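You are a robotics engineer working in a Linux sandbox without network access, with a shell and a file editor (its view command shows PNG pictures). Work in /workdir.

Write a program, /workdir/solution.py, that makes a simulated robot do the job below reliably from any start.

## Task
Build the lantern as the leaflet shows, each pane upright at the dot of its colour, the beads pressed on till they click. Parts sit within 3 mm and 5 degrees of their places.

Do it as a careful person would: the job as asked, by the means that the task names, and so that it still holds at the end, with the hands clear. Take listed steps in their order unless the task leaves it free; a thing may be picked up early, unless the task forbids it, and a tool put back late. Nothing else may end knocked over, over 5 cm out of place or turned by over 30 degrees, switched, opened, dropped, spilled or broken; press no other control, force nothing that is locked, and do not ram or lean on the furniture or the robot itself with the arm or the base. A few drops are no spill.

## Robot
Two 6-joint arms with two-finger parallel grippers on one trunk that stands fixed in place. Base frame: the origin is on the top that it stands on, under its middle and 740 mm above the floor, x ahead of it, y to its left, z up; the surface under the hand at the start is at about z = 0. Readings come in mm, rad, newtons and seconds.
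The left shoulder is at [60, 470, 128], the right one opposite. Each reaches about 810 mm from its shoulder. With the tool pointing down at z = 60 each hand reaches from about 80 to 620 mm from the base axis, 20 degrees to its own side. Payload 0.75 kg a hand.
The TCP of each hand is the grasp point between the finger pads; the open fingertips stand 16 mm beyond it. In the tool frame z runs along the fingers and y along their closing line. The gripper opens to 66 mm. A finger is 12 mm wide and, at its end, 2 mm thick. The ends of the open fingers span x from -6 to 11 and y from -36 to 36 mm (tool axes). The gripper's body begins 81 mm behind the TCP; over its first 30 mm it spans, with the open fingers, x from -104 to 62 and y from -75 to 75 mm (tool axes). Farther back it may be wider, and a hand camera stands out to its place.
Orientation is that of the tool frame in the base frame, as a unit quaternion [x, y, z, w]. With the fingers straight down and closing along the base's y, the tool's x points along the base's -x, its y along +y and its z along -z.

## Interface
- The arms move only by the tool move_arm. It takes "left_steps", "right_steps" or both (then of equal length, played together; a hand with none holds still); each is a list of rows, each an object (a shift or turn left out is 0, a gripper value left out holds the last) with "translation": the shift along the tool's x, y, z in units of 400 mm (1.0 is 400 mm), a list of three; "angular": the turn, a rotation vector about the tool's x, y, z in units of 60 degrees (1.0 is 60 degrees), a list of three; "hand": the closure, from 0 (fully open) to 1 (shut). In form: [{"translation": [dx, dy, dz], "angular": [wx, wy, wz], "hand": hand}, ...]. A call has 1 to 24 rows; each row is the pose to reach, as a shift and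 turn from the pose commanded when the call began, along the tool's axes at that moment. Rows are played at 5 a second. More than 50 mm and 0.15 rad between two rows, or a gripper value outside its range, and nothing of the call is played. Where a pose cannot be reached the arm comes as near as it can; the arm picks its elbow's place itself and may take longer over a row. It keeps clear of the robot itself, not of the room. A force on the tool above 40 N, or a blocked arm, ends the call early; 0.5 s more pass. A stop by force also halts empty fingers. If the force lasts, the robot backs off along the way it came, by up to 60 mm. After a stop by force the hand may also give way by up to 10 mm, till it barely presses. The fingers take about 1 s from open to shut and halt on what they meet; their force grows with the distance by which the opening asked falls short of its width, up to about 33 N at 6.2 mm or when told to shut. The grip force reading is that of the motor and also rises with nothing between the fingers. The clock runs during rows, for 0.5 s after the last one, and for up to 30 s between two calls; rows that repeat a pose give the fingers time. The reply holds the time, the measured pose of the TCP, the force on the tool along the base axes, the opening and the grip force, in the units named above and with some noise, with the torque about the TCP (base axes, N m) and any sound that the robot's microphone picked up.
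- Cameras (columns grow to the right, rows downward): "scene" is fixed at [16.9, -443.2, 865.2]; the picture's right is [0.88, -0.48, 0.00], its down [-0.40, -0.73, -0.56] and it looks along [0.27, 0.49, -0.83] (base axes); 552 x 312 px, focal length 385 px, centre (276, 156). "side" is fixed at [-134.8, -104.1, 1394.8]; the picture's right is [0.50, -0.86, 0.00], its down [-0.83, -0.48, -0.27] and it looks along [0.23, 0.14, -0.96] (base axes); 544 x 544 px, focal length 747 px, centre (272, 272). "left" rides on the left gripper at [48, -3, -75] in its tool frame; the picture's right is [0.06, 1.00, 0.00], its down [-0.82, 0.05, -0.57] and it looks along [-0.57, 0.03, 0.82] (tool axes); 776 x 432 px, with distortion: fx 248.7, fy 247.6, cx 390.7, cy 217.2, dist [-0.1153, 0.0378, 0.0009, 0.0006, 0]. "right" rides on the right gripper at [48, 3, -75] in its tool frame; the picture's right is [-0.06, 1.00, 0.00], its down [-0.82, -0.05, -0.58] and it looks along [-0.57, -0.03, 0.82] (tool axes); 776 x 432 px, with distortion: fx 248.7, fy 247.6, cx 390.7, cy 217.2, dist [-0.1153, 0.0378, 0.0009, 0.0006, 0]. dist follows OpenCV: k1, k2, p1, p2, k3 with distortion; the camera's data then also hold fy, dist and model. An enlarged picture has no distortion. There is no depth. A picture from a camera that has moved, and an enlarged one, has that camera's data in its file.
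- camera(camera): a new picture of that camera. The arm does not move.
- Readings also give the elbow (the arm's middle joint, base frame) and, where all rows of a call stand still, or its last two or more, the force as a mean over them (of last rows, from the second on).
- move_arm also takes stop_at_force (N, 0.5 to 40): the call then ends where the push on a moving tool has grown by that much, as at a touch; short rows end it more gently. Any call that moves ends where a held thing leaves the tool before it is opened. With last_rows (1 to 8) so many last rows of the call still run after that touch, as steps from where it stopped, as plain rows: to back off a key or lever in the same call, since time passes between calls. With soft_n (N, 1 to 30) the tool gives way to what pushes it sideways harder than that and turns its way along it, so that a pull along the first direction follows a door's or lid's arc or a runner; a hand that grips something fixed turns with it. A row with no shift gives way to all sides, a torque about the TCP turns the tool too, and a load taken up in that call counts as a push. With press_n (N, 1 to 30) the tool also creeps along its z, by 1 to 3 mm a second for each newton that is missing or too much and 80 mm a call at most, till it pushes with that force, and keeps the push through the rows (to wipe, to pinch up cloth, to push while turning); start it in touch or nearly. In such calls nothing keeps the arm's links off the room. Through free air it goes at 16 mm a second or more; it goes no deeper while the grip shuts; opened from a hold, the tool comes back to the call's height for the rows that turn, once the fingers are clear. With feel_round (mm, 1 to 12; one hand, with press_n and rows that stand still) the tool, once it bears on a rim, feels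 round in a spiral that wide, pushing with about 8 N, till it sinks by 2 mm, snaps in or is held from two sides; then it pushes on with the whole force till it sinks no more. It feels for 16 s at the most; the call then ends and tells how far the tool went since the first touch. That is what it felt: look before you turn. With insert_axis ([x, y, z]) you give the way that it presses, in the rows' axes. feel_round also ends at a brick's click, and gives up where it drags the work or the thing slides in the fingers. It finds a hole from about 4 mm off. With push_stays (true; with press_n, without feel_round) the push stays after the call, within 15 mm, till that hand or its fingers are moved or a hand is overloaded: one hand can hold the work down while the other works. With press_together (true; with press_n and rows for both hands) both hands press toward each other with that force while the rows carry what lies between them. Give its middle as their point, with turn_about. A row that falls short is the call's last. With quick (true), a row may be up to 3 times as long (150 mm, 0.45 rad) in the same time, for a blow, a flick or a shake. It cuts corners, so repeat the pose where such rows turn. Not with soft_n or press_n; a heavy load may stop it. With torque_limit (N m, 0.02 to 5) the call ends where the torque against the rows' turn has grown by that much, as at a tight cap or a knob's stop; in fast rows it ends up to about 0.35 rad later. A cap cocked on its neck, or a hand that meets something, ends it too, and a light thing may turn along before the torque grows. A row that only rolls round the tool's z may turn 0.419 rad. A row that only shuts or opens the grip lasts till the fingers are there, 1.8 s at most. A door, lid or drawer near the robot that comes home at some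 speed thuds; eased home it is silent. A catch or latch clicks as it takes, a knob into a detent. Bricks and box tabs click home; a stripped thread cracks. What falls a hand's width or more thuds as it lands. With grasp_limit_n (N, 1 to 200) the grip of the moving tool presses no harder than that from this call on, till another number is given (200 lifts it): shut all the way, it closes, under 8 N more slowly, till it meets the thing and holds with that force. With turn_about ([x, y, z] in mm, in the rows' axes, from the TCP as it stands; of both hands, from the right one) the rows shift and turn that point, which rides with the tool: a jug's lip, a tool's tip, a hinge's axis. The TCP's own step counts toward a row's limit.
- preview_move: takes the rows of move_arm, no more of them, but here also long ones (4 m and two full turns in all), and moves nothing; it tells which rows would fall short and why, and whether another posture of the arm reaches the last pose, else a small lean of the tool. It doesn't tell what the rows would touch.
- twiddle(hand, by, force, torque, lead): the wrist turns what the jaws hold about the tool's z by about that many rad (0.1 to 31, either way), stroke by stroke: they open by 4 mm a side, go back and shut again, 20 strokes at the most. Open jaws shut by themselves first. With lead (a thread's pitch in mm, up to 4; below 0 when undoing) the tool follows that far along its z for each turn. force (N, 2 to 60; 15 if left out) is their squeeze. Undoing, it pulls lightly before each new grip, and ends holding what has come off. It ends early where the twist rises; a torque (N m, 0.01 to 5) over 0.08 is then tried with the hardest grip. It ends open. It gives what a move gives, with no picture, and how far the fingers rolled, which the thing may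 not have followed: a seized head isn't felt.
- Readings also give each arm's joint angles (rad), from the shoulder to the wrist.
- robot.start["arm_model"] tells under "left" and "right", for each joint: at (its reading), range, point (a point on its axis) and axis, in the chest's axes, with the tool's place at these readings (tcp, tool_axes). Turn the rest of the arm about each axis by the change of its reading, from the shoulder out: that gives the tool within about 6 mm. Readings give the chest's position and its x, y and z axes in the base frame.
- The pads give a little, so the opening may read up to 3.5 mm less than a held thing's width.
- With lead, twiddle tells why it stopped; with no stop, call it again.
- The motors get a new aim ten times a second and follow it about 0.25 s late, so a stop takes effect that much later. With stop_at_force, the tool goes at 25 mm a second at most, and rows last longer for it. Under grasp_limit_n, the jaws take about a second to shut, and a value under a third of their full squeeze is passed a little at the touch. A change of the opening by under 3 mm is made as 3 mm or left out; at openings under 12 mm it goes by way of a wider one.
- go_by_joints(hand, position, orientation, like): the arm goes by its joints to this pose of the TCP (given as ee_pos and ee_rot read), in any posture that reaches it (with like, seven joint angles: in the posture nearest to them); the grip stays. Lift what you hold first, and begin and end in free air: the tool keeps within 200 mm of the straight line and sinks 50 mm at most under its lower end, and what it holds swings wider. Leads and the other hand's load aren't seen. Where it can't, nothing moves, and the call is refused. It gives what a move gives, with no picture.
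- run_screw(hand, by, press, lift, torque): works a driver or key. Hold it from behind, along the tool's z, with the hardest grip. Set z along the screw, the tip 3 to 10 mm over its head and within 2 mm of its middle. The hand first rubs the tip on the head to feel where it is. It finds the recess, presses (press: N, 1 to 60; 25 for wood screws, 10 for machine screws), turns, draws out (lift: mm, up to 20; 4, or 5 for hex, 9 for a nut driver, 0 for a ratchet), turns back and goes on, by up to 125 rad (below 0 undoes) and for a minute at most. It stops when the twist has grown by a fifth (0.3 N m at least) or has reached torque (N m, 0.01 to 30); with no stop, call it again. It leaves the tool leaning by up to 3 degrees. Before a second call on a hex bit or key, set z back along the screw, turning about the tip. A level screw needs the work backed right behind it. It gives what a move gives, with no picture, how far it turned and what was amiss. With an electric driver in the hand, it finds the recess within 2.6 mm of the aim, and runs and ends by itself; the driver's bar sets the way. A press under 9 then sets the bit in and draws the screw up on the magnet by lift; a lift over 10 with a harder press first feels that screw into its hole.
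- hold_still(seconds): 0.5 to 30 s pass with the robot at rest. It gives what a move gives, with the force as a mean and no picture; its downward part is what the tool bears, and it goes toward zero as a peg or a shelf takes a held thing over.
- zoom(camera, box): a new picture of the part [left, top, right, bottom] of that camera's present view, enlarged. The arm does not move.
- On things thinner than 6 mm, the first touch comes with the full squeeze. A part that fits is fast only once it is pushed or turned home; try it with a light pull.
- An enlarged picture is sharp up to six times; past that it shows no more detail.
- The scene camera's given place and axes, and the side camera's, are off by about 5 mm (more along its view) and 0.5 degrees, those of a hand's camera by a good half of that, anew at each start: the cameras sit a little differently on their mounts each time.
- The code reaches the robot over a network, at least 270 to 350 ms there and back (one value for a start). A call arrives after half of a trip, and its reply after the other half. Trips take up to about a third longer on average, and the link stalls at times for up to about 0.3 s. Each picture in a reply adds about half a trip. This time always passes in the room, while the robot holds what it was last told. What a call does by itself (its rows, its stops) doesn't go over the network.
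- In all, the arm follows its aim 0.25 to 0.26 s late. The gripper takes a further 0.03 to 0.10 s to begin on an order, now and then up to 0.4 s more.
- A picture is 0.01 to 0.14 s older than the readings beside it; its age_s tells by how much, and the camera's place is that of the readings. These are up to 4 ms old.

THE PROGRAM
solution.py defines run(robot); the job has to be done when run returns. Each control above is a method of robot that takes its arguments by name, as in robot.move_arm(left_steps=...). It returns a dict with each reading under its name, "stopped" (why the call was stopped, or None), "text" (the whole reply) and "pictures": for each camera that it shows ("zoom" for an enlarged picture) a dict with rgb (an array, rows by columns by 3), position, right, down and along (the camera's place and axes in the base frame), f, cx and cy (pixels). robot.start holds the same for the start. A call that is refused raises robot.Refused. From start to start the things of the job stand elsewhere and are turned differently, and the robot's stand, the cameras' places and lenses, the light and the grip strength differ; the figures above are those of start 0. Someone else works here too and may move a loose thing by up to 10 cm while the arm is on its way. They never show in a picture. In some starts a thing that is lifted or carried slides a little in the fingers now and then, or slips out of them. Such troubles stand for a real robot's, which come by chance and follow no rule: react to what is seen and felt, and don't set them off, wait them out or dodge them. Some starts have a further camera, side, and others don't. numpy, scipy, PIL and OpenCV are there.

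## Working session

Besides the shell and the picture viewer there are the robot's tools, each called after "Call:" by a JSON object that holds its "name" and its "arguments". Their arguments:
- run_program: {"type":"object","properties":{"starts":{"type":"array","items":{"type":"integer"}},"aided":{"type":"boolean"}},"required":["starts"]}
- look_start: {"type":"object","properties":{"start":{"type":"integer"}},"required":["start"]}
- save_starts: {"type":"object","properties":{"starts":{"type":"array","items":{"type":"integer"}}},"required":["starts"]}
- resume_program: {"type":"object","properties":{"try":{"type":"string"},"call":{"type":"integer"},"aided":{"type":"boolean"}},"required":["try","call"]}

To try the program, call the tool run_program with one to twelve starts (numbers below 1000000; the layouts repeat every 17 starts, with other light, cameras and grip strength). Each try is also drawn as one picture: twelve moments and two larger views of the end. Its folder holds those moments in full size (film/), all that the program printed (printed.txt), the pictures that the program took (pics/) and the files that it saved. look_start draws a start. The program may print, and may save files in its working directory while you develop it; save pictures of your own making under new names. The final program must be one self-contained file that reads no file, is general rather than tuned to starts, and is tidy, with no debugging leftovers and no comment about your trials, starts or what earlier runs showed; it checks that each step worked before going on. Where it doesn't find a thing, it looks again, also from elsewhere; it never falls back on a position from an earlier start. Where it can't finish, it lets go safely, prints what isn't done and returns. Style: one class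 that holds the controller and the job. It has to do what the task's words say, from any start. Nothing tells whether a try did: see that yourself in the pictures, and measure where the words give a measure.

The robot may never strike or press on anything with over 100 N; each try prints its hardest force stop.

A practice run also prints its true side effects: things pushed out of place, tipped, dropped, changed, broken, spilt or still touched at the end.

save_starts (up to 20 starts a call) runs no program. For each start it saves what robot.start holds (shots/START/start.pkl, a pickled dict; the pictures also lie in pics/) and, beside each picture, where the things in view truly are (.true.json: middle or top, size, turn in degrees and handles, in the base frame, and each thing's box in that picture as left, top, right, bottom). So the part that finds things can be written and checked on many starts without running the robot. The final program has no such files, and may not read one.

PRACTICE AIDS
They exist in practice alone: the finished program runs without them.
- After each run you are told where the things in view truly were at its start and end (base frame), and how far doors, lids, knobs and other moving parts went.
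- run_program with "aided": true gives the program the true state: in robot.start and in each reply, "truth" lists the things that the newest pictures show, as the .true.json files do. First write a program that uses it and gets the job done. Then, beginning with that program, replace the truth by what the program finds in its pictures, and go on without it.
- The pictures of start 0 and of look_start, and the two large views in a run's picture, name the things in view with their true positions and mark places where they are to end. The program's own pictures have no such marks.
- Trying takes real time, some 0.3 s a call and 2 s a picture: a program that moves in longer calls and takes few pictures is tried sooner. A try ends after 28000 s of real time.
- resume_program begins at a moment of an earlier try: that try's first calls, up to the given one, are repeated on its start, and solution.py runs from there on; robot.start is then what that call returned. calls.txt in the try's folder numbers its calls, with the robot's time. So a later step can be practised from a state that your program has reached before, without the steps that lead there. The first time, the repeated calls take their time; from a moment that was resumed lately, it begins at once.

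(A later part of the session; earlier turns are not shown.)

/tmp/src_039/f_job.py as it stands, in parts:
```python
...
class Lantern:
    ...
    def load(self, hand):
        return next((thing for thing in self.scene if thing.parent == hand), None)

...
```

```bash
cd /workdir; f=$(ls shots/*/pics/*true.json 2>/dev/null | head -1); python3 -c "
import json,sys; d=json.load(open('$f')); print(str(d)[:700])"; cat src/a_head.py | sed -n 20,127p; cat dev/drop.py
```

```text
{'time_s': 0.0, 'things': [{'name': 'lantern base', 'centre': [320.0, 52.0, 62.0], 'size': [124.0, 124.0, 124.0], 'yaw': 156.0, 'tilt': 0, 'foot_top_z': [0.0, 124.0], 'box': [218, -7, 412, 191]}, {'name': 'battery tea light', 'centre': [261.0, 355.0, 18.0], 'size': [38.0, 38.0, 36.0], 'yaw': 102.0, 'tilt': 0, 'foot_top_z': [0.0, 36.0], 'box': [595, 51, 641, 93]}, {'name': 'grooved post', 'centre': [165.0, 96.0, 45.0], 'size': [24.0, 24.0, 90.0], 'yaw': -75.0, 'tilt': 0, 'foot_top_z': [0.0, 90.0], 'box': [374, -74, 395, -69]}, {'name': 'grooved post', 'centre': [85.0, 229.0, 45.0], 'size': [24.0, 24.0, 90.0], 'yaw': 174.0, 'tilt': 0, 'foot_top_z': [0.0, 90.0]}, {'name': 'grooved post', 'centr

HANDS = ("left", "right")
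OTHER = {"left": "right", "right": "left"}
X, Y, Z = 0, 1, 2
DEG = np.pi / 180
QUARTER = np.pi / 2
CORNERS = ((1, 1), (-1, 1), (-1, -1), (1, -1))


# ---------------------------------------------------------------- poses

def shift(x=0.0, y=0.0, z=0.0):
    """The pose (or poses, for arrays) of a plain shift."""
    by = np.stack(np.broadcast_arrays(x, y, z), axis=-1)
    pose = np.tile(np.eye(4), by.shape[:-1] + (1, 1))
    pose[..., :3, 3] = by
    return pose


def turn(axis, angle):
    """The pose (or poses, for an array) of a turn about X, Y or Z."""
    pose = np.tile(np.eye(4), np.shape(angle) + (1, 1))
    i, j = (axis + 1) % 3, (axis + 2) % 3
    pose[..., i, i] = pose[..., j, j] = np.cos(angle)
    pose[..., j, i] = np.sin(angle)
    pose[..., i, j] = -np.sin(angle)
    return pose


def frame(axes, origin):
    """The pose with these three axes, made square, at this origin."""
    pose = shift(*origin)
    pose[:3, :3] = Rotation.from_matrix(np.transpose(axes)).as_matrix()
    return pose


def twist(six):
    """The pose of a shift and a rotation vector."""
    pose = shift(*six[:3])
    pose[:3, :3] = Rotation.from_rotvec(six[3:]).as_matrix()
    return pose


def untwist(pose):
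    return np.r_[pose[:3, 3], Rotation.from_matrix(pose[:3, :3]).as_rotvec()]


def inv(pose):
    return np.linalg.inv(pose)


def apply(pose, points):
    """Points carried by a pose, or by each of several poses."""
    moved = np.atleast_2d(points) @ np.swapaxes(pose[..., :3, :3], -1, -2) + pose[..., None, :3, 3]
    return moved[..., 0, :] if np.ndim(points) == 1 else moved


def unit(vectors):
    return vectors / (np.linalg.norm(vectors, axis=-1, keepdims=True) + 1e-12)


# ---------------------------------------------------------------- arms
# An arm's six angles: bearing, rise of the upper arm, bend of the elbow, roll of the forearm,
# pitch of the wrist and roll of the tool. The elbow is kept up and the wrist pitched down.

def arm_frames(arm, angles):
    """The frames of the upper arm, the forearm and the tool."""
    a = np.moveaxis(np.asarray(angles, float), -1, 0)
    upper = arm.root @ turn(Z, a[0]) @ turn(Y, -a[1])
    fore = upper @ shift(arm.links[0]) @ turn(Y, -a[2])
    wrist = fore @ shift(arm.links[1]) @ turn(X, a[3]) @ turn(Y, a[4]) @ turn(X, a[5])
    return upper, fore, wrist @ shift(arm.links[2]) @ turn(Y, QUARTER)


def tool_pose(arm, angles):
    return arm_frames(arm, angles)[2]


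def arm_angles(arm, poses):
    """The angles that give these tool poses; NaN where they are too far away."""
    first, second, third = arm.links
    wrist = inv(arm.root) @ poses @ turn(Y, -QUARTER) @ shift(-third)
    x, y, z = np.moveaxis(wrist[..., :3, 3], -1, 0)
    with np.errstate(invalid="ignore"):
        bend = -np.arccos((x * x + y * y + z * z - first ** 2 - second ** 2) / (2 * first * second))
    bearing = np.arctan2(y, x)
    rise = np.arctan2(z, np.hypot(x, y)) - np.arctan2(second * np.sin(bend), first + second * np.cos(bend))
    rest = turn(Y, rise + bend) @ turn(Z, -bearing) @ wrist
    return np.stack([bearing, rise, bend, np.arctan2(rest[..., 1, 0], -rest[..., 2, 0]),
                     np.arccos(np.clip(rest[..., 0, 0], -1, 1)),
                     np.arctan2(rest[..., 0, 1], rest[..., 0, 2])], axis=-1)


def nominal_arm(start, hand):
    """Shoulder, link lengths and ranges from the robot's own model."""
    model = start["arm_model"][hand]
    chest = frame(start["chest axes"], start["chest position"])
    joints = [0, 1, 3, 4, 5, 6]
    shoulder, elbow, wrist, tcp = apply(chest, np.array([model["point"][i] for i in (1, 3, 5)] + [model["tcp"]]))
    arm = SimpleNamespace(root=shift(*shoulder),
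                          links=np.linalg.norm([elbow - shoulder, wrist - elbow, tcp - wrist], axis=1))
    angles = arm_angles(arm, chest @ frame(model["tool_axes"], model["tcp"]))
    back = inv(tool_pose(arm, angles))
    axes = np.array([untwist(tool_pose(arm, angles + 0.1 * step) @ back)[3:] for step in np.eye(6)])
    signs = np.sign(np.sum(axes * (np.array(model["axis"])[joints] @ chest[:3, :3].T), axis=1))
    spans = np.array(model["range"])[joints] - np.array(model["at"])[joints, None]
    arm.low, arm.high = np.sort(angles[:, None] + signs[:, None] * spans, axis=1).T
    return arm
import sys,glob; sys.path[:0]=['/workdir/src','/workdir/dev']
import f_job as M, wrap as Wr
from f_job import *
def drop(robot,ck,first,count,x,y,z,tilt):
    L=Wr.make(M)(robot,glob.glob('/workdir/runs/'+ck)[0]); L.reply=robot.start; [vars(t).setdefault("rest",np.eye(4)) for t in L.scene]
    hand=next(h for h in HANDS if L.load(h)); thing=L.load(hand)
    poses=shift(x,y,z)@turn(Z,np.arange(12)*30*DEG)@turn(Y,tilt*DEG)@inv(thing.local)
    a=arm_angles(L.arms[hand],poses); L.travel(hand,a[comfort(L.arms[hand],a).argmax()]); L.set_gap(hand,50)
    for step in L.steps()[first:first+count]: L.do(step)
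    for h in HANDS: L.park(h)
```

```bash
cd /workdir && wc -l src/* && cat src/a_head.py src/b_shapes.py
```

```text
      0 src/__pycache__
    127 src/a_head.py
    198 src/b_shapes.py
    311 src/c_vision.py
     41 src/d_calib.py
    164 src/e_body.py
   1108 src/f_job.py
   1949 totalwc: src/__pycache__: Is a directory
```

```bash
cd /workdir && cat src/c_vision.py src/d_calib.py
```

```text
from b_shapes import *
#<<<

# ---------------------------------------------------------------- pictures

def camera_pose(picture):
    return frame([picture["right"], picture["down"], picture["along"]], picture["position"])


def make_view(picture, balance=1, camera=None):
    """A picture with its camera's pose and the colour that the table has in it."""
    return SimpleNamespace(rgb=picture["rgb"], balance=np.float32(balance), focal=picture["f"],
                           centre=np.array([picture["cx"], picture["cy"]]), pose=camera_pose(picture),
                           camera=camera, maps={}, tools={}, robot=[])


def table_grey(picture):
    """The colour of the bare table, which is most of what lies between the arms."""
    view = make_view(picture)
    pixels = project(view, np.array(list(itertools.product(range(0, 450, 10), range(-450, 450, 10), [0]))))
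    colours = sample(view.rgb, pixels[None, inside(view, pixels)])[0]
    top, low = colours.max(axis=1), colours.min(axis=1)
    return np.median(colours[(top > 60) & (top - low < 0.25 * top)], axis=0)


def colour_map(view, colour, level=0):
    """How much each pixel looks like this colour, from 0 to 255, in a picture halved level times."""
    if (colour, level) in view.maps:
        return view.maps[colour, level]
    if level:
        likeness = cv2.pyrDown(colour_map(view, colour, level - 1))
    elif colour == "dot":
        likeness = np.max([colour_map(view, name) for name in PANE_COLOURS], axis=0)
    else:
        middle, play = COLOURS[colour][:2]
        pale, vivid, dark, bright = np.log(np.float32(COLOURS[colour][2:]))
        smooth = cv2.GaussianBlur(view.rgb / view.balance, (0, 0), 0.8)
        hue, *others = cv2.split(cv2.cvtColor(smooth, cv2.COLOR_RGB2HSV))
        saturation, value = np.log(others[0] + 0.003), np.log(others[1] + 0.003)
        margins = [(play - np.abs(np.abs(np.abs(hue - middle) - 180) - 180)) / 6,
                   np.minimum(saturation - pale, vivid - saturation) / 0.35,
                   np.minimum(value - dark, bright - value) / 0.45]
        likeness = (255 * np.clip(0.5 + np.minimum.reduce(margins), 0, 1)).astype(np.uint8)
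    view.maps[colour, level] = likeness
    return likeness


def project(view, points):
    local = apply(inv(view.pose), points)
    return view.centre + view.focal * local[..., :2] / np.maximum(local[..., 2:], 1.0)


def inside(view, pixels, rim=4):
    return np.all((pixels > rim) & (pixels < np.array(view.rgb.shape[1::-1]) - rim), axis=-1)


def sample(image, pixels):
    """An image's values at a two-dimensional array of pixel places."""
    places = (pixels - 0.5).astype(np.float32)
    return np.float32(cv2.remap(image, places, None, cv2.INTER_LINEAR, borderMode=cv2.BORDER_REPLICATE))


def hidden(points, eye, pose, boxes, own=False):
    """Which points these boxes hide from the eye. A box doesn't hide its own skin."""
    back = inv(pose)
    start = apply(back, points)[:, None]
    way = apply(back, eye) - start + 1e-9
    cuts = (boxes[:, 0] + 0.3 - start) / way, (boxes[:, 1] - 0.3 - start) / way
    hit = np.maximum(np.minimum(*cuts).max(axis=2), 0) < np.minimum(np.maximum(*cuts).min(axis=2), 1)
    if own:
        hit &= ~np.all((start > boxes[:, 0] - 0.3) & (start < boxes[:, 1] + 0.3), axis=2)
    return hit.any(axis=1)


def pose_of(thing, tools=None):
    """Where a thing is. It stands on the table, rides on another thing or is in a hand."""
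    if thing.parent is None:
        return thing.local
    return (tools[thing.parent] if thing.parent in HANDS else pose_of(thing.parent, tools)) @ thing.local


def outline(view, thing, scene, most=300):
    """Points along those edges of a thing that the view should show."""
    pose, eye, rows = pose_of(thing, view.tools), view.pose[:3, 3], thing.shape.edges
    sight = apply(inv(pose), eye) - rows[:, :3]
    front, other = np.sum(sight * rows[:, 6:9], axis=1) > 0, np.sum(sight * rows[:, 9:12], axis=1) > 0
    index = np.flatnonzero(np.where(rows[:, 15] > 0, front | other, front ^ other))
    ends = project(view, apply(pose, rows[index, :6].reshape(-1, 2, 3)))
    lengths = np.minimum(np.linalg.norm(ends[:, 1] - ends[:, 0], axis=1), 1200) / 3 + 1e-9
    places = np.interp(np.arange(0.5, lengths.sum()), np.r_[0, np.cumsum(lengths)], np.arange(len(index) + 1))
    index, part = index[places.astype(int)], places[:, None] % 1
    points = apply(pose, rows[index, :3] * (1 - part) + rows[index, 3:6] * part)
    keep = np.flatnonzero(inside(view, project(view, points)))
    keep = keep[::len(keep) // (2 * most) + 1]
    keep = keep[~hidden(points[keep], eye, pose, thing.shape.boxes, own=True)]
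    for solid in view.robot + [(pose_of(t, view.tools), t.shape.boxes) for t in scene if t is not thing]:
        keep = keep[~hidden(points[keep], eye, *solid)]
    keep = keep[::len(keep) // most + 1]
    index, points = index[keep], points[keep]
    pixels = project(view, points)
    along = unit(project(view, points + 0.1 * unit(rows[index, 3:6] - rows[index, :3]) @ pose[:3, :3].T) - pixels)
    normals = along[:, ::-1] * (-1, 1)
    outward = np.sum(normals * (project(view, points + 0.1 * rows[index, 12:15] @ pose[:3, :3].T) - pixels), axis=1)
    painted = np.all(rows[index, 6:9] == rows[index, 9:12], axis=1)
    return SimpleNamespace(view=view, thing=thing, points=points, pixels=pixels,
                           normals=normals * np.where(outward < 0, -1, 1)[:, None], colours=thing.shape.colours[index],
                           outer=((front ^ other)[index] | painted) & np.any(rows[index, 12:15] != 0, axis=1))


def colour_step(line, moves, level, reach):
    """How much of their colour lies inside and outside the points of an outline, for each of
    several ways to move them. The picture is halved level times."""
    pixels = (line.pixels + moves - 0.5) / 2 ** level + 0.5
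    sides = np.zeros((2,) + moves.shape[:2])
    for colour in np.unique(line.colours):
        image, rows = colour_map(line.view, colour, level), line.colours == colour
        sides[:, :, rows] = [sample(image, pixels[:, rows] + side * reach * line.normals[rows]) for side in (-1, 1)]
    return sides / 255


def edge_candidates(line, reach, count=3):
    """The offsets in pixels of the clearest edges across each point, and how well each would do."""
    steps = np.arange(-reach - 3, reach + 3.1, 0.5)
    across = line.pixels[:, None] + steps[:, None] * line.normals[:, None]
    along = line.normals[:, None, ::-1] * (-1, 1)
    profile = np.mean([sample(line.view.rgb, across + side * along) for side in (-1.5, 0, 1.5)], axis=0)
    profile /= line.view.balance
    slope = np.linalg.norm(gaussian_filter1d(profile, 1.4, axis=1, order=1), axis=2)
    slope /= profile.mean(axis=2) + 0.3
    middle = slope[:, 1:-1]
    peaks = middle * ((middle > slope[:, :-2]) & (middle >= slope[:, 2:]) & (np.abs(steps[1:-1]) <= reach))
    best = np.argsort(-peaks, axis=1)[:, :count]
    before, peak, after = (np.take_along_axis(slope, best + i, axis=1) for i in range(3))
    offsets = steps[best + 1] + 0.25 * np.clip((before - after) / np.minimum(before - 2 * peak + after, -1e-9), -1, 1)
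    within = colour_step(line, offsets.T[..., None] * line.normals, 0, 2.5)[0].T
    return offsets, np.clip(np.take_along_axis(peaks, best, axis=1) / 0.025 - 0.2, 0, 1) * (0.25 + 0.75 * within)


# ---------------------------------------------------------------- fitting

WRIST = 200.0       # from the TCP back to the point that the hand turns about


def loose(subject, play, moved=np.eye(4)):
    """An unknown: a thing, a view or a hand whose pose may be off by a play, and which may have been
    moved already. A play is six standard deviations, of shifts and turns in the carrier's axes."""
    return SimpleNamespace(subject=subject, play=play, moved=untwist(moved) / np.maximum(play, 1e-9))


def is_view(subject):
    return hasattr(subject, "rgb")


def rides_on(thing, carrier):
    return thing is carrier or (thing.parent not in (None,) + HANDS and rides_on(thing.parent, carrier))


def pivot(subject, view):
    """The frame in which a play is meant."""
    if is_view(subject):
        return subject.pose
    if subject in HANDS:
        return view.tools[subject] @ shift(z=-WRIST)
    carrier = pose_of(subject, view.tools) @ inv(subject.local)
    return carrier if subject.parent in HANDS else carrier @ shift(*subject.local[:3, 3])


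def nudge(unknown, step, views):
    """Moves an unknown by a step in units of its play."""
    subject = unknown.subject
    unknown.moved = unknown.moved + step
    for view in views if subject in HANDS else views[:1]:
        about = pivot(subject, view)
        move = about @ twist(step * unknown.play) @ inv(about)
        if is_view(subject):
            subject.pose = move @ subject.pose
        elif subject in HANDS:
            view.tools[subject] = move @ view.tools[subject]
            view.pose = move @ view.pose if view.camera == subject else view.pose
        else:
            pose = pose_of(subject, view.tools)
            subject.local = subject.local @ inv(pose) @ move @ pose


def sense(subject, line):
    """Whether an outline moves with something (1), against it (-1) or not at all."""
    if subject in HANDS:
        return (line.thing.parent == subject) - (line.view.camera == subject)
    return -1 if subject is line.view else int(rides_on(line.thing, subject))


def pixel_slopes(line, unknowns):
    """How the pixels of an outline move with each unknown, per unit of its play."""
    slopes = np.zeros((len(line.points), 2, len(unknowns), 6))
    for i, unknown in enumerate(unknowns):
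        if sense(unknown.subject, line):
            about = pivot(unknown.subject, line.view)
            axes = about[:3, :3].T[:, None] * sense(unknown.subject, line)
            turned = np.cross(axes, line.points - about[:3, 3])
            moves = np.concatenate([np.broadcast_to(axes, turned.shape), turned]) * unknown.play[:, None, None]
            slopes[:, :, i] = np.moveaxis(project(line.view, line.points + 1e-3 * moves) - line.pixels, 0, -1) * 1e3
    return slopes.reshape(len(line.points), 2, 6 * len(unknowns))


def outlines(views, carriers, scene, most):
    """The outlines of some things and of what rides on them."""
    things = [t for t in scene if any(rides_on(t, carrier) for carrier in carriers)]
    lines = [outline(view, thing, scene, most) for view in views for thing in things]
    return [line for line in lines if line.outer.sum() > 3]


def seek(views, unknown, scene, width=1.0, things=None):
    """Moves one unknown, within its play times width, to where its outlines, or those of these
    things, best part the colours. Returns how well they then do, from 0 to 1."""
    lines = [line for line in outlines(views, things or [unknown.subject], scene, 120) if sense(unknown.subject, line)]
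    if not lines:
        return 0.0
    slopes = [pixel_slopes(line, [unknown]) * width for line in lines]
    across = np.vstack([np.einsum("np,npk->nk", line.normals, s) for line, s in zip(lines, slopes)])
    spread, ways = np.linalg.eigh(across.T @ across / len(across))
    spread = np.sqrt(np.maximum(spread, 1e-9))
    rng = np.random.default_rng(0)
    tries = np.vstack([np.zeros(6), rng.normal(0, 1.3, (900, 6))])
    top = int(np.clip(np.log2(spread[-1] / 3), 1, 4))
    for level in [top] + list(range(top, 0, -1)) + [1]:
        gain = sum(np.subtract(*colour_step(line, np.moveaxis(s @ tries.T, -1, 0), level, 1.2)) @ line.outer
                   for line, s in zip(lines, slopes)) / sum(line.outer.sum() for line in lines)
        order = np.argsort(0.003 * np.sum(tries ** 2, axis=1) - gain)
        best = tries[order[:12]]
        jitter = rng.normal(size=(300, 6)) * np.minimum(0.5, 0.6 * 2 ** level / spread) * rng.uniform(0.2, 1, (300, 1))
        tries = np.vstack([best, best[np.arange(300) % 12] + jitter @ ways.T])
    nudge(unknown, best[0] * width, views)
    return float(gain[order[0]])


def refine(views, unknowns, scene, things=None, firm=1.0, reaches=(6, 3, 2)):
    """Fits the unknowns to the edges in the views, holding them by firm times their play to where
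    they began. Returns, for each thing, the share of its outline that was found and the number of
    points looked at."""
    shares = collections.defaultdict(lambda: (0.0, 0))
    for reach in reaches:
        lines = outlines(views, things or [unknown.subject for unknown in unknowns], scene, 300)
        if not lines:
            return shares
        slopes = np.vstack([np.einsum("np,npk->nk", line.normals, pixel_slopes(line, unknowns)) for line in lines])
        offsets, merits = map(np.vstack, zip(*(edge_candidates(line, reach) for line in lines)))
        moved = np.concatenate([unknown.moved for unknown in unknowns])
        step, rows = np.zeros_like(moved), np.arange(len(slopes))
        for scale in np.geomspace(reach, max(0.6, reach / 4), 6):
            weights = merits * np.exp(-0.5 * ((offsets - (slopes @ step)[:, None]) / scale) ** 2)
            choice = weights.argmax(axis=1)
            weighted = slopes.T * weights[rows, choice] * (firm / max(1.0, scale)) ** 2
            step = np.linalg.solve(weighted @ slopes + np.eye(len(step)), weighted @ offsets[rows, choice] - moved)
        for unknown, six in zip(unknowns, step.reshape(-1, 6)):
            nudge(unknown, six, views)
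    found = (merits * (np.abs(offsets - (slopes @ step)[:, None]) < 1.2)).max(axis=1) > 0.35
    owners = np.concatenate([np.where(line.outer, id(line.thing), 0) for line in lines])
    shares.update({owner: (found[owners == owner].mean(), np.sum(owners == owner)) for owner in set(owners)})
    return shares


def fit(views, unknown, scene, widths, things=None):
    """Seeks one unknown at these widths in turn and then refines it. Returns how well it parts the
    colours, and what refine returns."""
    gains = [seek(views, unknown, scene, width, things) for width in widths]
    return gains[-1], refine(views, [loose(unknown.subject, unknown.play * widths[-1])], scene, things)


# ---------------------------------------------------------------- finding things on the table

CELL = 4.0
GRID_FROM, GRID_SIZE = np.array([-260.0, -760.0]), (270, 380)


def evidence(views, colour, z, known):
    """A map of the plane at height z: how much the views agree on this colour there."""
    if (colour, z) not in known:
        total = weight = 0
        rows, columns = np.ogrid[:GRID_SIZE[1], :GRID_SIZE[0]]
        flags = cv2.INTER_LINEAR | cv2.WARP_INVERSE_MAP
        for view in views:
            rays = inv(view.pose)[:3] @ [[CELL, 0, GRID_FROM[0]], [0, CELL, GRID_FROM[1]], [0, 0, z], [0, 0, 1]]
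            lens = np.array([[view.focal, 0, view.centre[0] - 0.5], [0, view.focal, view.centre[1] - 0.5], [0, 0, 1]])
            ahead = rays[2, 0] * columns + rays[2, 1] * rows + rays[2, 2] > 50
            found, free = (cv2.warpPerspective(image, lens @ rays, GRID_SIZE, flags=flags) / 255
                           for image in (colour_map(view, colour), 255 - colour_map(view, "robot")))
            total, weight = total + found * ahead, weight + np.maximum(found, free) * ahead
        known[colour, z] = (total / (weight + 0.2 + 0.08 * len(views))).astype(np.float32)
    return known[colour, z]


def likely_places(views, form, known, scene):
    """Poses for a shape on the table, the likeliest first, that leave room for what is in the
    scene by the time that each is asked for."""
    turns = turn(Z, np.arange(0, 360 / form.symmetry, 15 if form.symmetry > 1 else 10) * DEG)
    scores = np.zeros((len(turns),) + GRID_SIZE[::-1], np.float32)
    for score, turned in zip(scores, turns):
        for weight, colour, points in form.signs:
            for x, y, z in apply(turned, points):
                found, moved = evidence(views, colour, round(z), known), np.c_[np.eye(2), (-x / CELL, -y / CELL)]
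                score += weight / len(points) * cv2.warpAffine(found, moved, GRID_SIZE)
    best, radius = scores.max(axis=0), np.abs(form.boxes[0, :, :2]).min()
    while True:
        for thing in scene:
            if thing.parent is None:
                foot = cv2.convexHull(np.int32((apply(thing.local, thing.shape.cloud)[:, :2] - GRID_FROM) / CELL + 0.5))
                cv2.fillConvexPoly(best, foot, -9)
                cv2.polylines(best, [foot], True, -9, int(1.2 * radius / CELL) + 1)
        row, column = np.unravel_index(best.argmax(), best.shape)
        cv2.circle(best, (int(column), int(row)), int(max(20, 0.8 * np.abs(form.boxes[0, :, :2]).max()) / CELL), -9, -1)
        yield shift(*GRID_FROM + CELL * np.array([column, row])) @ turns[scores[:, row, column].argmax()]
from c_vision import *
#<<<

# ---------------------------------------------------------------- calibration
# An arm's errors: six angle offsets, a twist of its foot and a twist of its camera's mount.

ERROR_PLAY = np.array([0.02, 0.015, 0.015, 0.05, 0.05, 0.05] + [5.0] * 3 + [0.012] * 3 + [4.0] * 3 + [0.006] * 3)


def corrected_arm(nominal, errors):
    return SimpleNamespace(root=nominal.root @ twist(errors[6:12]), links=nominal.links,
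                           offsets=errors[:6], usual=errors[:6],
                           low=nominal.low + errors[:6], high=nominal.high + errors[:6],
                           camera=nominal.camera @ twist(errors[12:]))


def solve_errors(nominal, sightings, base_pose):
    """The errors of both arms and the base's pose that best explain how the base was seen. A
    sighting is a hand, its angles as read and the base's pose in its camera. Also returns by how
    many mm each sighting is missed."""
    marks = np.vstack([oblong(60, 60, DECK), oblong(PITCH, PITCH, ROD_TIP)])
    hands = np.array([hand for hand, _, _ in sightings])
    angles = np.array([read for _, read, _ in sightings])
    seen = apply(np.array([pose for _, _, pose in sightings]), marks)

    def unpack(x):
        errors = {hand: six * ERROR_PLAY for hand, six in zip(HANDS, x[3:].reshape(2, -1))}
        return errors, base_pose @ shift(*x[:2] * 50) @ turn(Z, x[2] * 0.3)

    def misses(x):
        errors, base = unpack(x)
        expected = np.zeros_like(seen)
        for hand in HANDS:
            arm, rows = corrected_arm(nominal[hand], errors[hand]), hands == hand
            expected[rows] = apply(inv(tool_pose(arm, angles[rows] + arm.offsets) @ arm.camera) @ base, marks)
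        return (expected - seen) * (1, 1, 0.4)

    x = np.zeros(3 + 2 * len(ERROR_PLAY))
    for loss, scale in (("linear", 1.0), ("cauchy", 3.0)):
        x = least_squares(lambda v: np.r_[misses(v).ravel() / 0.25, v], x, loss=loss, f_scale=scale, max_nfev=25).x
    return *unpack(x), np.sqrt(np.mean(np.sum(misses(x) ** 2, axis=2), axis=1))
```

```bash
cd /workdir && cat src/e_body.py
```

```text
from d_calib import *
#<<<

# ---------------------------------------------------------------- the robot's own body

OPEN = 66.0
FINGER_CUTS = (16, 7, 0, -7, -14, -21, -28, -36, -46, -79)    # along the tool's z, between a finger's pieces
GRIPPER = np.array([box(22, 75, -100, -79), box(28, 28, -135, -100), box(38, 42, -215, -135),
                    box(38, 24, -145, -88, (-66, 0)), box(21, 9, -92, -66, (43, 0))])
UPPER_ARM = np.array([[(70, -45, -20), (330, 45, 75)]], float)
FOREARM = np.array([[(-25, -40, -28), (325, 40, 28)]], float)
MAST = np.array([box(50, 50, 0, 50), box(32, 32, 50, 105), box(130, 130, 640, 760, (-130, 0))]
                + [box(28, 18, z, z + 60, (22 - 0.32 * z, 0)) for z in range(100, 640, 60)])
FOOT = np.array([box(95, 95, 0, 20), box(66, 66, 20, 85), box(60, 55, 0, 70, (-140, 0))])
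FRICTION = np.array([4.5, 10, 6.5, 2.5, 2.5, 4]) / 1000  # what the joints trail behind their aim
STIFFNESS = np.array([290, 290, 290, 95, 95, 95.0])     # N m for a rad
LEVERS = np.array([550, 550, 420, 200, 220, 110.0])     # mm that the hand may move for a rad of each joint


def finger_boxes(gap):
    """The fingers, which grow wider and thicker from their tips back."""
    boxes = []
    for front, back in itertools.pairwise(FINGER_CUTS):
        behind = 16 - (front + back) / 2
        wide, thick = np.clip(4.7 + 0.31 * behind, 6.5, 25), min(2 + 0.35 * behind, 22)
        boxes += [box(wide, thick / 2, back, front, (0, side * (gap + thick) / 2)) for side in (-1, 1)]
    return np.array(boxes)


def gripper_boxes(gap):
    return np.vstack([finger_boxes(gap), GRIPPER])


@functools.cache
def link_points(gap):
    """Points over the upper arm, the forearm and the gripper, each in its own frame."""
    return skin(UPPER_ARM, 35), skin(FOREARM, 30), np.vstack([skin(finger_boxes(gap), 12), skin(GRIPPER, 16)])


def arm_solids(arm, angles, gap):
    """The links of an arm as pairs of a pose and boxes."""
    return list(zip(arm_frames(arm, angles), (UPPER_ARM, FOREARM, gripper_boxes(gap))))


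def box_distance(points, boxes):
    """How far the nearest of some points is from some boxes, for each row of points."""
    points = points[..., None, :]
    beyond = np.maximum(np.maximum(boxes[:, 0] - points, points - boxes[:, 1]), 0)
    return np.linalg.norm(beyond, axis=-1).min(axis=(-1, -2))


def comfort(arm, angles):
    """How far, in rad, postures are from the joints' ends, a stretched elbow, a straight wrist and
    a wrist above the shoulder. It is below 0 for those that are out of reach or bring the gripper
    near its own arm or foot."""
    _, rise, bend, roll, pitch, _ = np.moveaxis(angles, -1, 0)
    spare = np.min([np.minimum(angles - arm.low, arm.high - angles).min(axis=-1),
                    -0.25 - bend, pitch - 0.2, 2.0 - np.abs(roll), 1.5 - rise - bend / 2], axis=0)
    spare = np.nan_to_num(spare, nan=-1.0)
    fine = spare > 0
    upper, fore, tool = arm_frames(arm, angles[fine])
    corners = skin(np.vstack([GRIPPER[[0, 3]], [box(6, 36, 15, 16)]]), 999)
    apart = np.minimum(box_distance(apply(inv(upper) @ tool, corners), UPPER_ARM) - 20,
                       box_distance(apply(inv(fore) @ tool, corners), FOREARM))
    from_foot = box_distance(apply(inv(tool), np.array([(*arm.root[:2, 3], 20)])), gripper_boxes(OPEN))
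    spare[fine] = np.minimum(spare[fine], np.minimum(apart - 15, from_foot - 130) / 100)
    return spare


def span(angles, others):
    """About how far the hand moves between postures."""
    return np.linalg.norm((angles - others) * LEVERS, axis=-1)


def between(start, end, step, lever=200):
    """The poses of a straight move, without the first one, in steps of under so many mm. A turn
    counts by what it moves the end of a lever."""
    move = untwist(inv(start) @ end)
    count = int(max(np.linalg.norm(move[:3]), lever * np.linalg.norm(move[3:])) / step) + 1
    return start @ np.array([twist(move * part) for part in np.linspace(0, 1, count + 1)[1:]])


def sag(angles):
    """What the joints hang below their aim."""
    return (np.array([0, 11, 11, 0, 0, 0]) + np.array([0, 15, -3, 0, 0, 0]) * np.cos(angles[1])) / 1000


def push_lead(arm, angles, point):
    """How far the joints must be aimed ahead to push straight down with 1 N at a point of the tool."""
    heights = apply(tool_pose(arm, angles + 1e-3 * np.eye(7, 6)), point)[:, 2]
    return (heights[6] - heights[:6]) / STIFFNESS


# ---------------------------------------------------------------- grips

# For each hold: where along the thing the pads go and how far down the fingertips may reach, the
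# number of ways round, the most that the tool leans, the width held and the opening to take it.
GRIPS = {
    "light": SimpleNamespace(places=[(0, 4.5)], ways=24, lean=70, width=38, opening=54),
    "flame": SimpleNamespace(places=[(0, 18)], ways=24, lean=80, width=9, opening=26),
    "post": SimpleNamespace(places=[(0, 60), (-4, 60), (4, 60)], ways=4, lean=70, width=24, opening=48),
    "pane": SimpleNamespace(places=[(0, 67), (-16, 67), (16, 67), (-21, 42), (21, 42)],
                            ways=2, lean=80, width=3, opening=24),
    "roof": SimpleNamespace(places=[(0, 11)], ways=4, lean=60, width=34, opening=60),
    "bead": SimpleNamespace(places=[(0, 4)], ways=24, lean=60, width=18, opening=36),
}
PAD = 8.0       # the middle of the pads, beyond the TCP
BACK = 55.0     # how far behind a grip the hand starts


@functools.cache
def grip_poses(hold):
    """Tool poses in a thing's frame that close level across it, and a cost for each."""
    grip = GRIPS[hold]
    leans = np.arange(-grip.lean, grip.lean + 1, 10) * DEG
    x, z, tilt = np.array([(x, z, lean) for x, z in grip.places for lean in leans]).T
    poses = shift(x, 0, z + 8 * np.cos(tilt) + 6.5 * np.abs(np.sin(tilt))) @ turn(Y, np.pi - tilt) @ shift(z=-PAD)
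    return poses, (tilt / (40 * DEG)) ** 2 + np.abs(x) / 30


def ways_round(kind):
    return turn(Z, np.arange(GRIPS[kind].ways) * 2 * np.pi / GRIPS[kind].ways)


def pane_takings():
    """The grips on a pane, both ways round."""
    return (ways_round("pane")[:, None] @ grip_poses("pane")[0]).reshape(-1, 4, 4)


def passing_costs(grips):
    """What it costs to pass a pane from each of these grips to each taking. It is infinite where
    the grippers would come too close, or would have to face each other. A single grip is one that
    is made already, and needs less to spare."""
    body, moves = link_points(GRIPS["pane"].opening)[2], inv(grips)[:, None] @ pane_takings()
    tree, costs, margin = cKDTree(body), np.full(moves.shape[:2], np.inf), 1.0 if len(grips) > 1 else 0.85
    for pair in zip(*np.nonzero(margin * np.abs(moves[..., 2, 2]) < 0.55)):
        apart = tree.query(apply(moves[pair], body), distance_upper_bound=40)[0]
        if apart.min() > 12 * margin and apart[body[:, 2] < -40].min() > 35 * margin:
            costs[pair] = 6 + 20 / apart.min()
    return costs


@functools.cache
def usual_passing_costs():
    return passing_costs(grip_poses("pane")[0])


@functools.cache
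def passing_spots():
    """Poses in the air where a pane may change hands."""
    x, y, z, yaw, roll = map(np.ravel, np.meshgrid((180, 260, 340), (-120, 0, 120), (220, 290),
                                                   np.arange(0, 360, 20) * DEG, np.arange(-60, 61, 20) * DEG))
    return shift(x, y, z) @ turn(Z, yaw) @ turn(Y, roll)


def grip_angles(arm, poses, grip):
    """An arm's angles at a grip on a thing in these poses, and where it starts from behind that."""
    return arm_angles(arm, np.stack([poses @ grip, poses @ grip @ shift(z=-BACK)]))


def passing_ease(arm, grip):
    """How easily an arm holds a pane by this grip at each of the passing spots."""
    angles = grip_angles(arm, passing_spots(), grip)
    return np.min(np.minimum(comfort(arm, angles), 0.6) - np.abs(np.nan_to_num(angles[..., 3])) / 10, axis=0)
```

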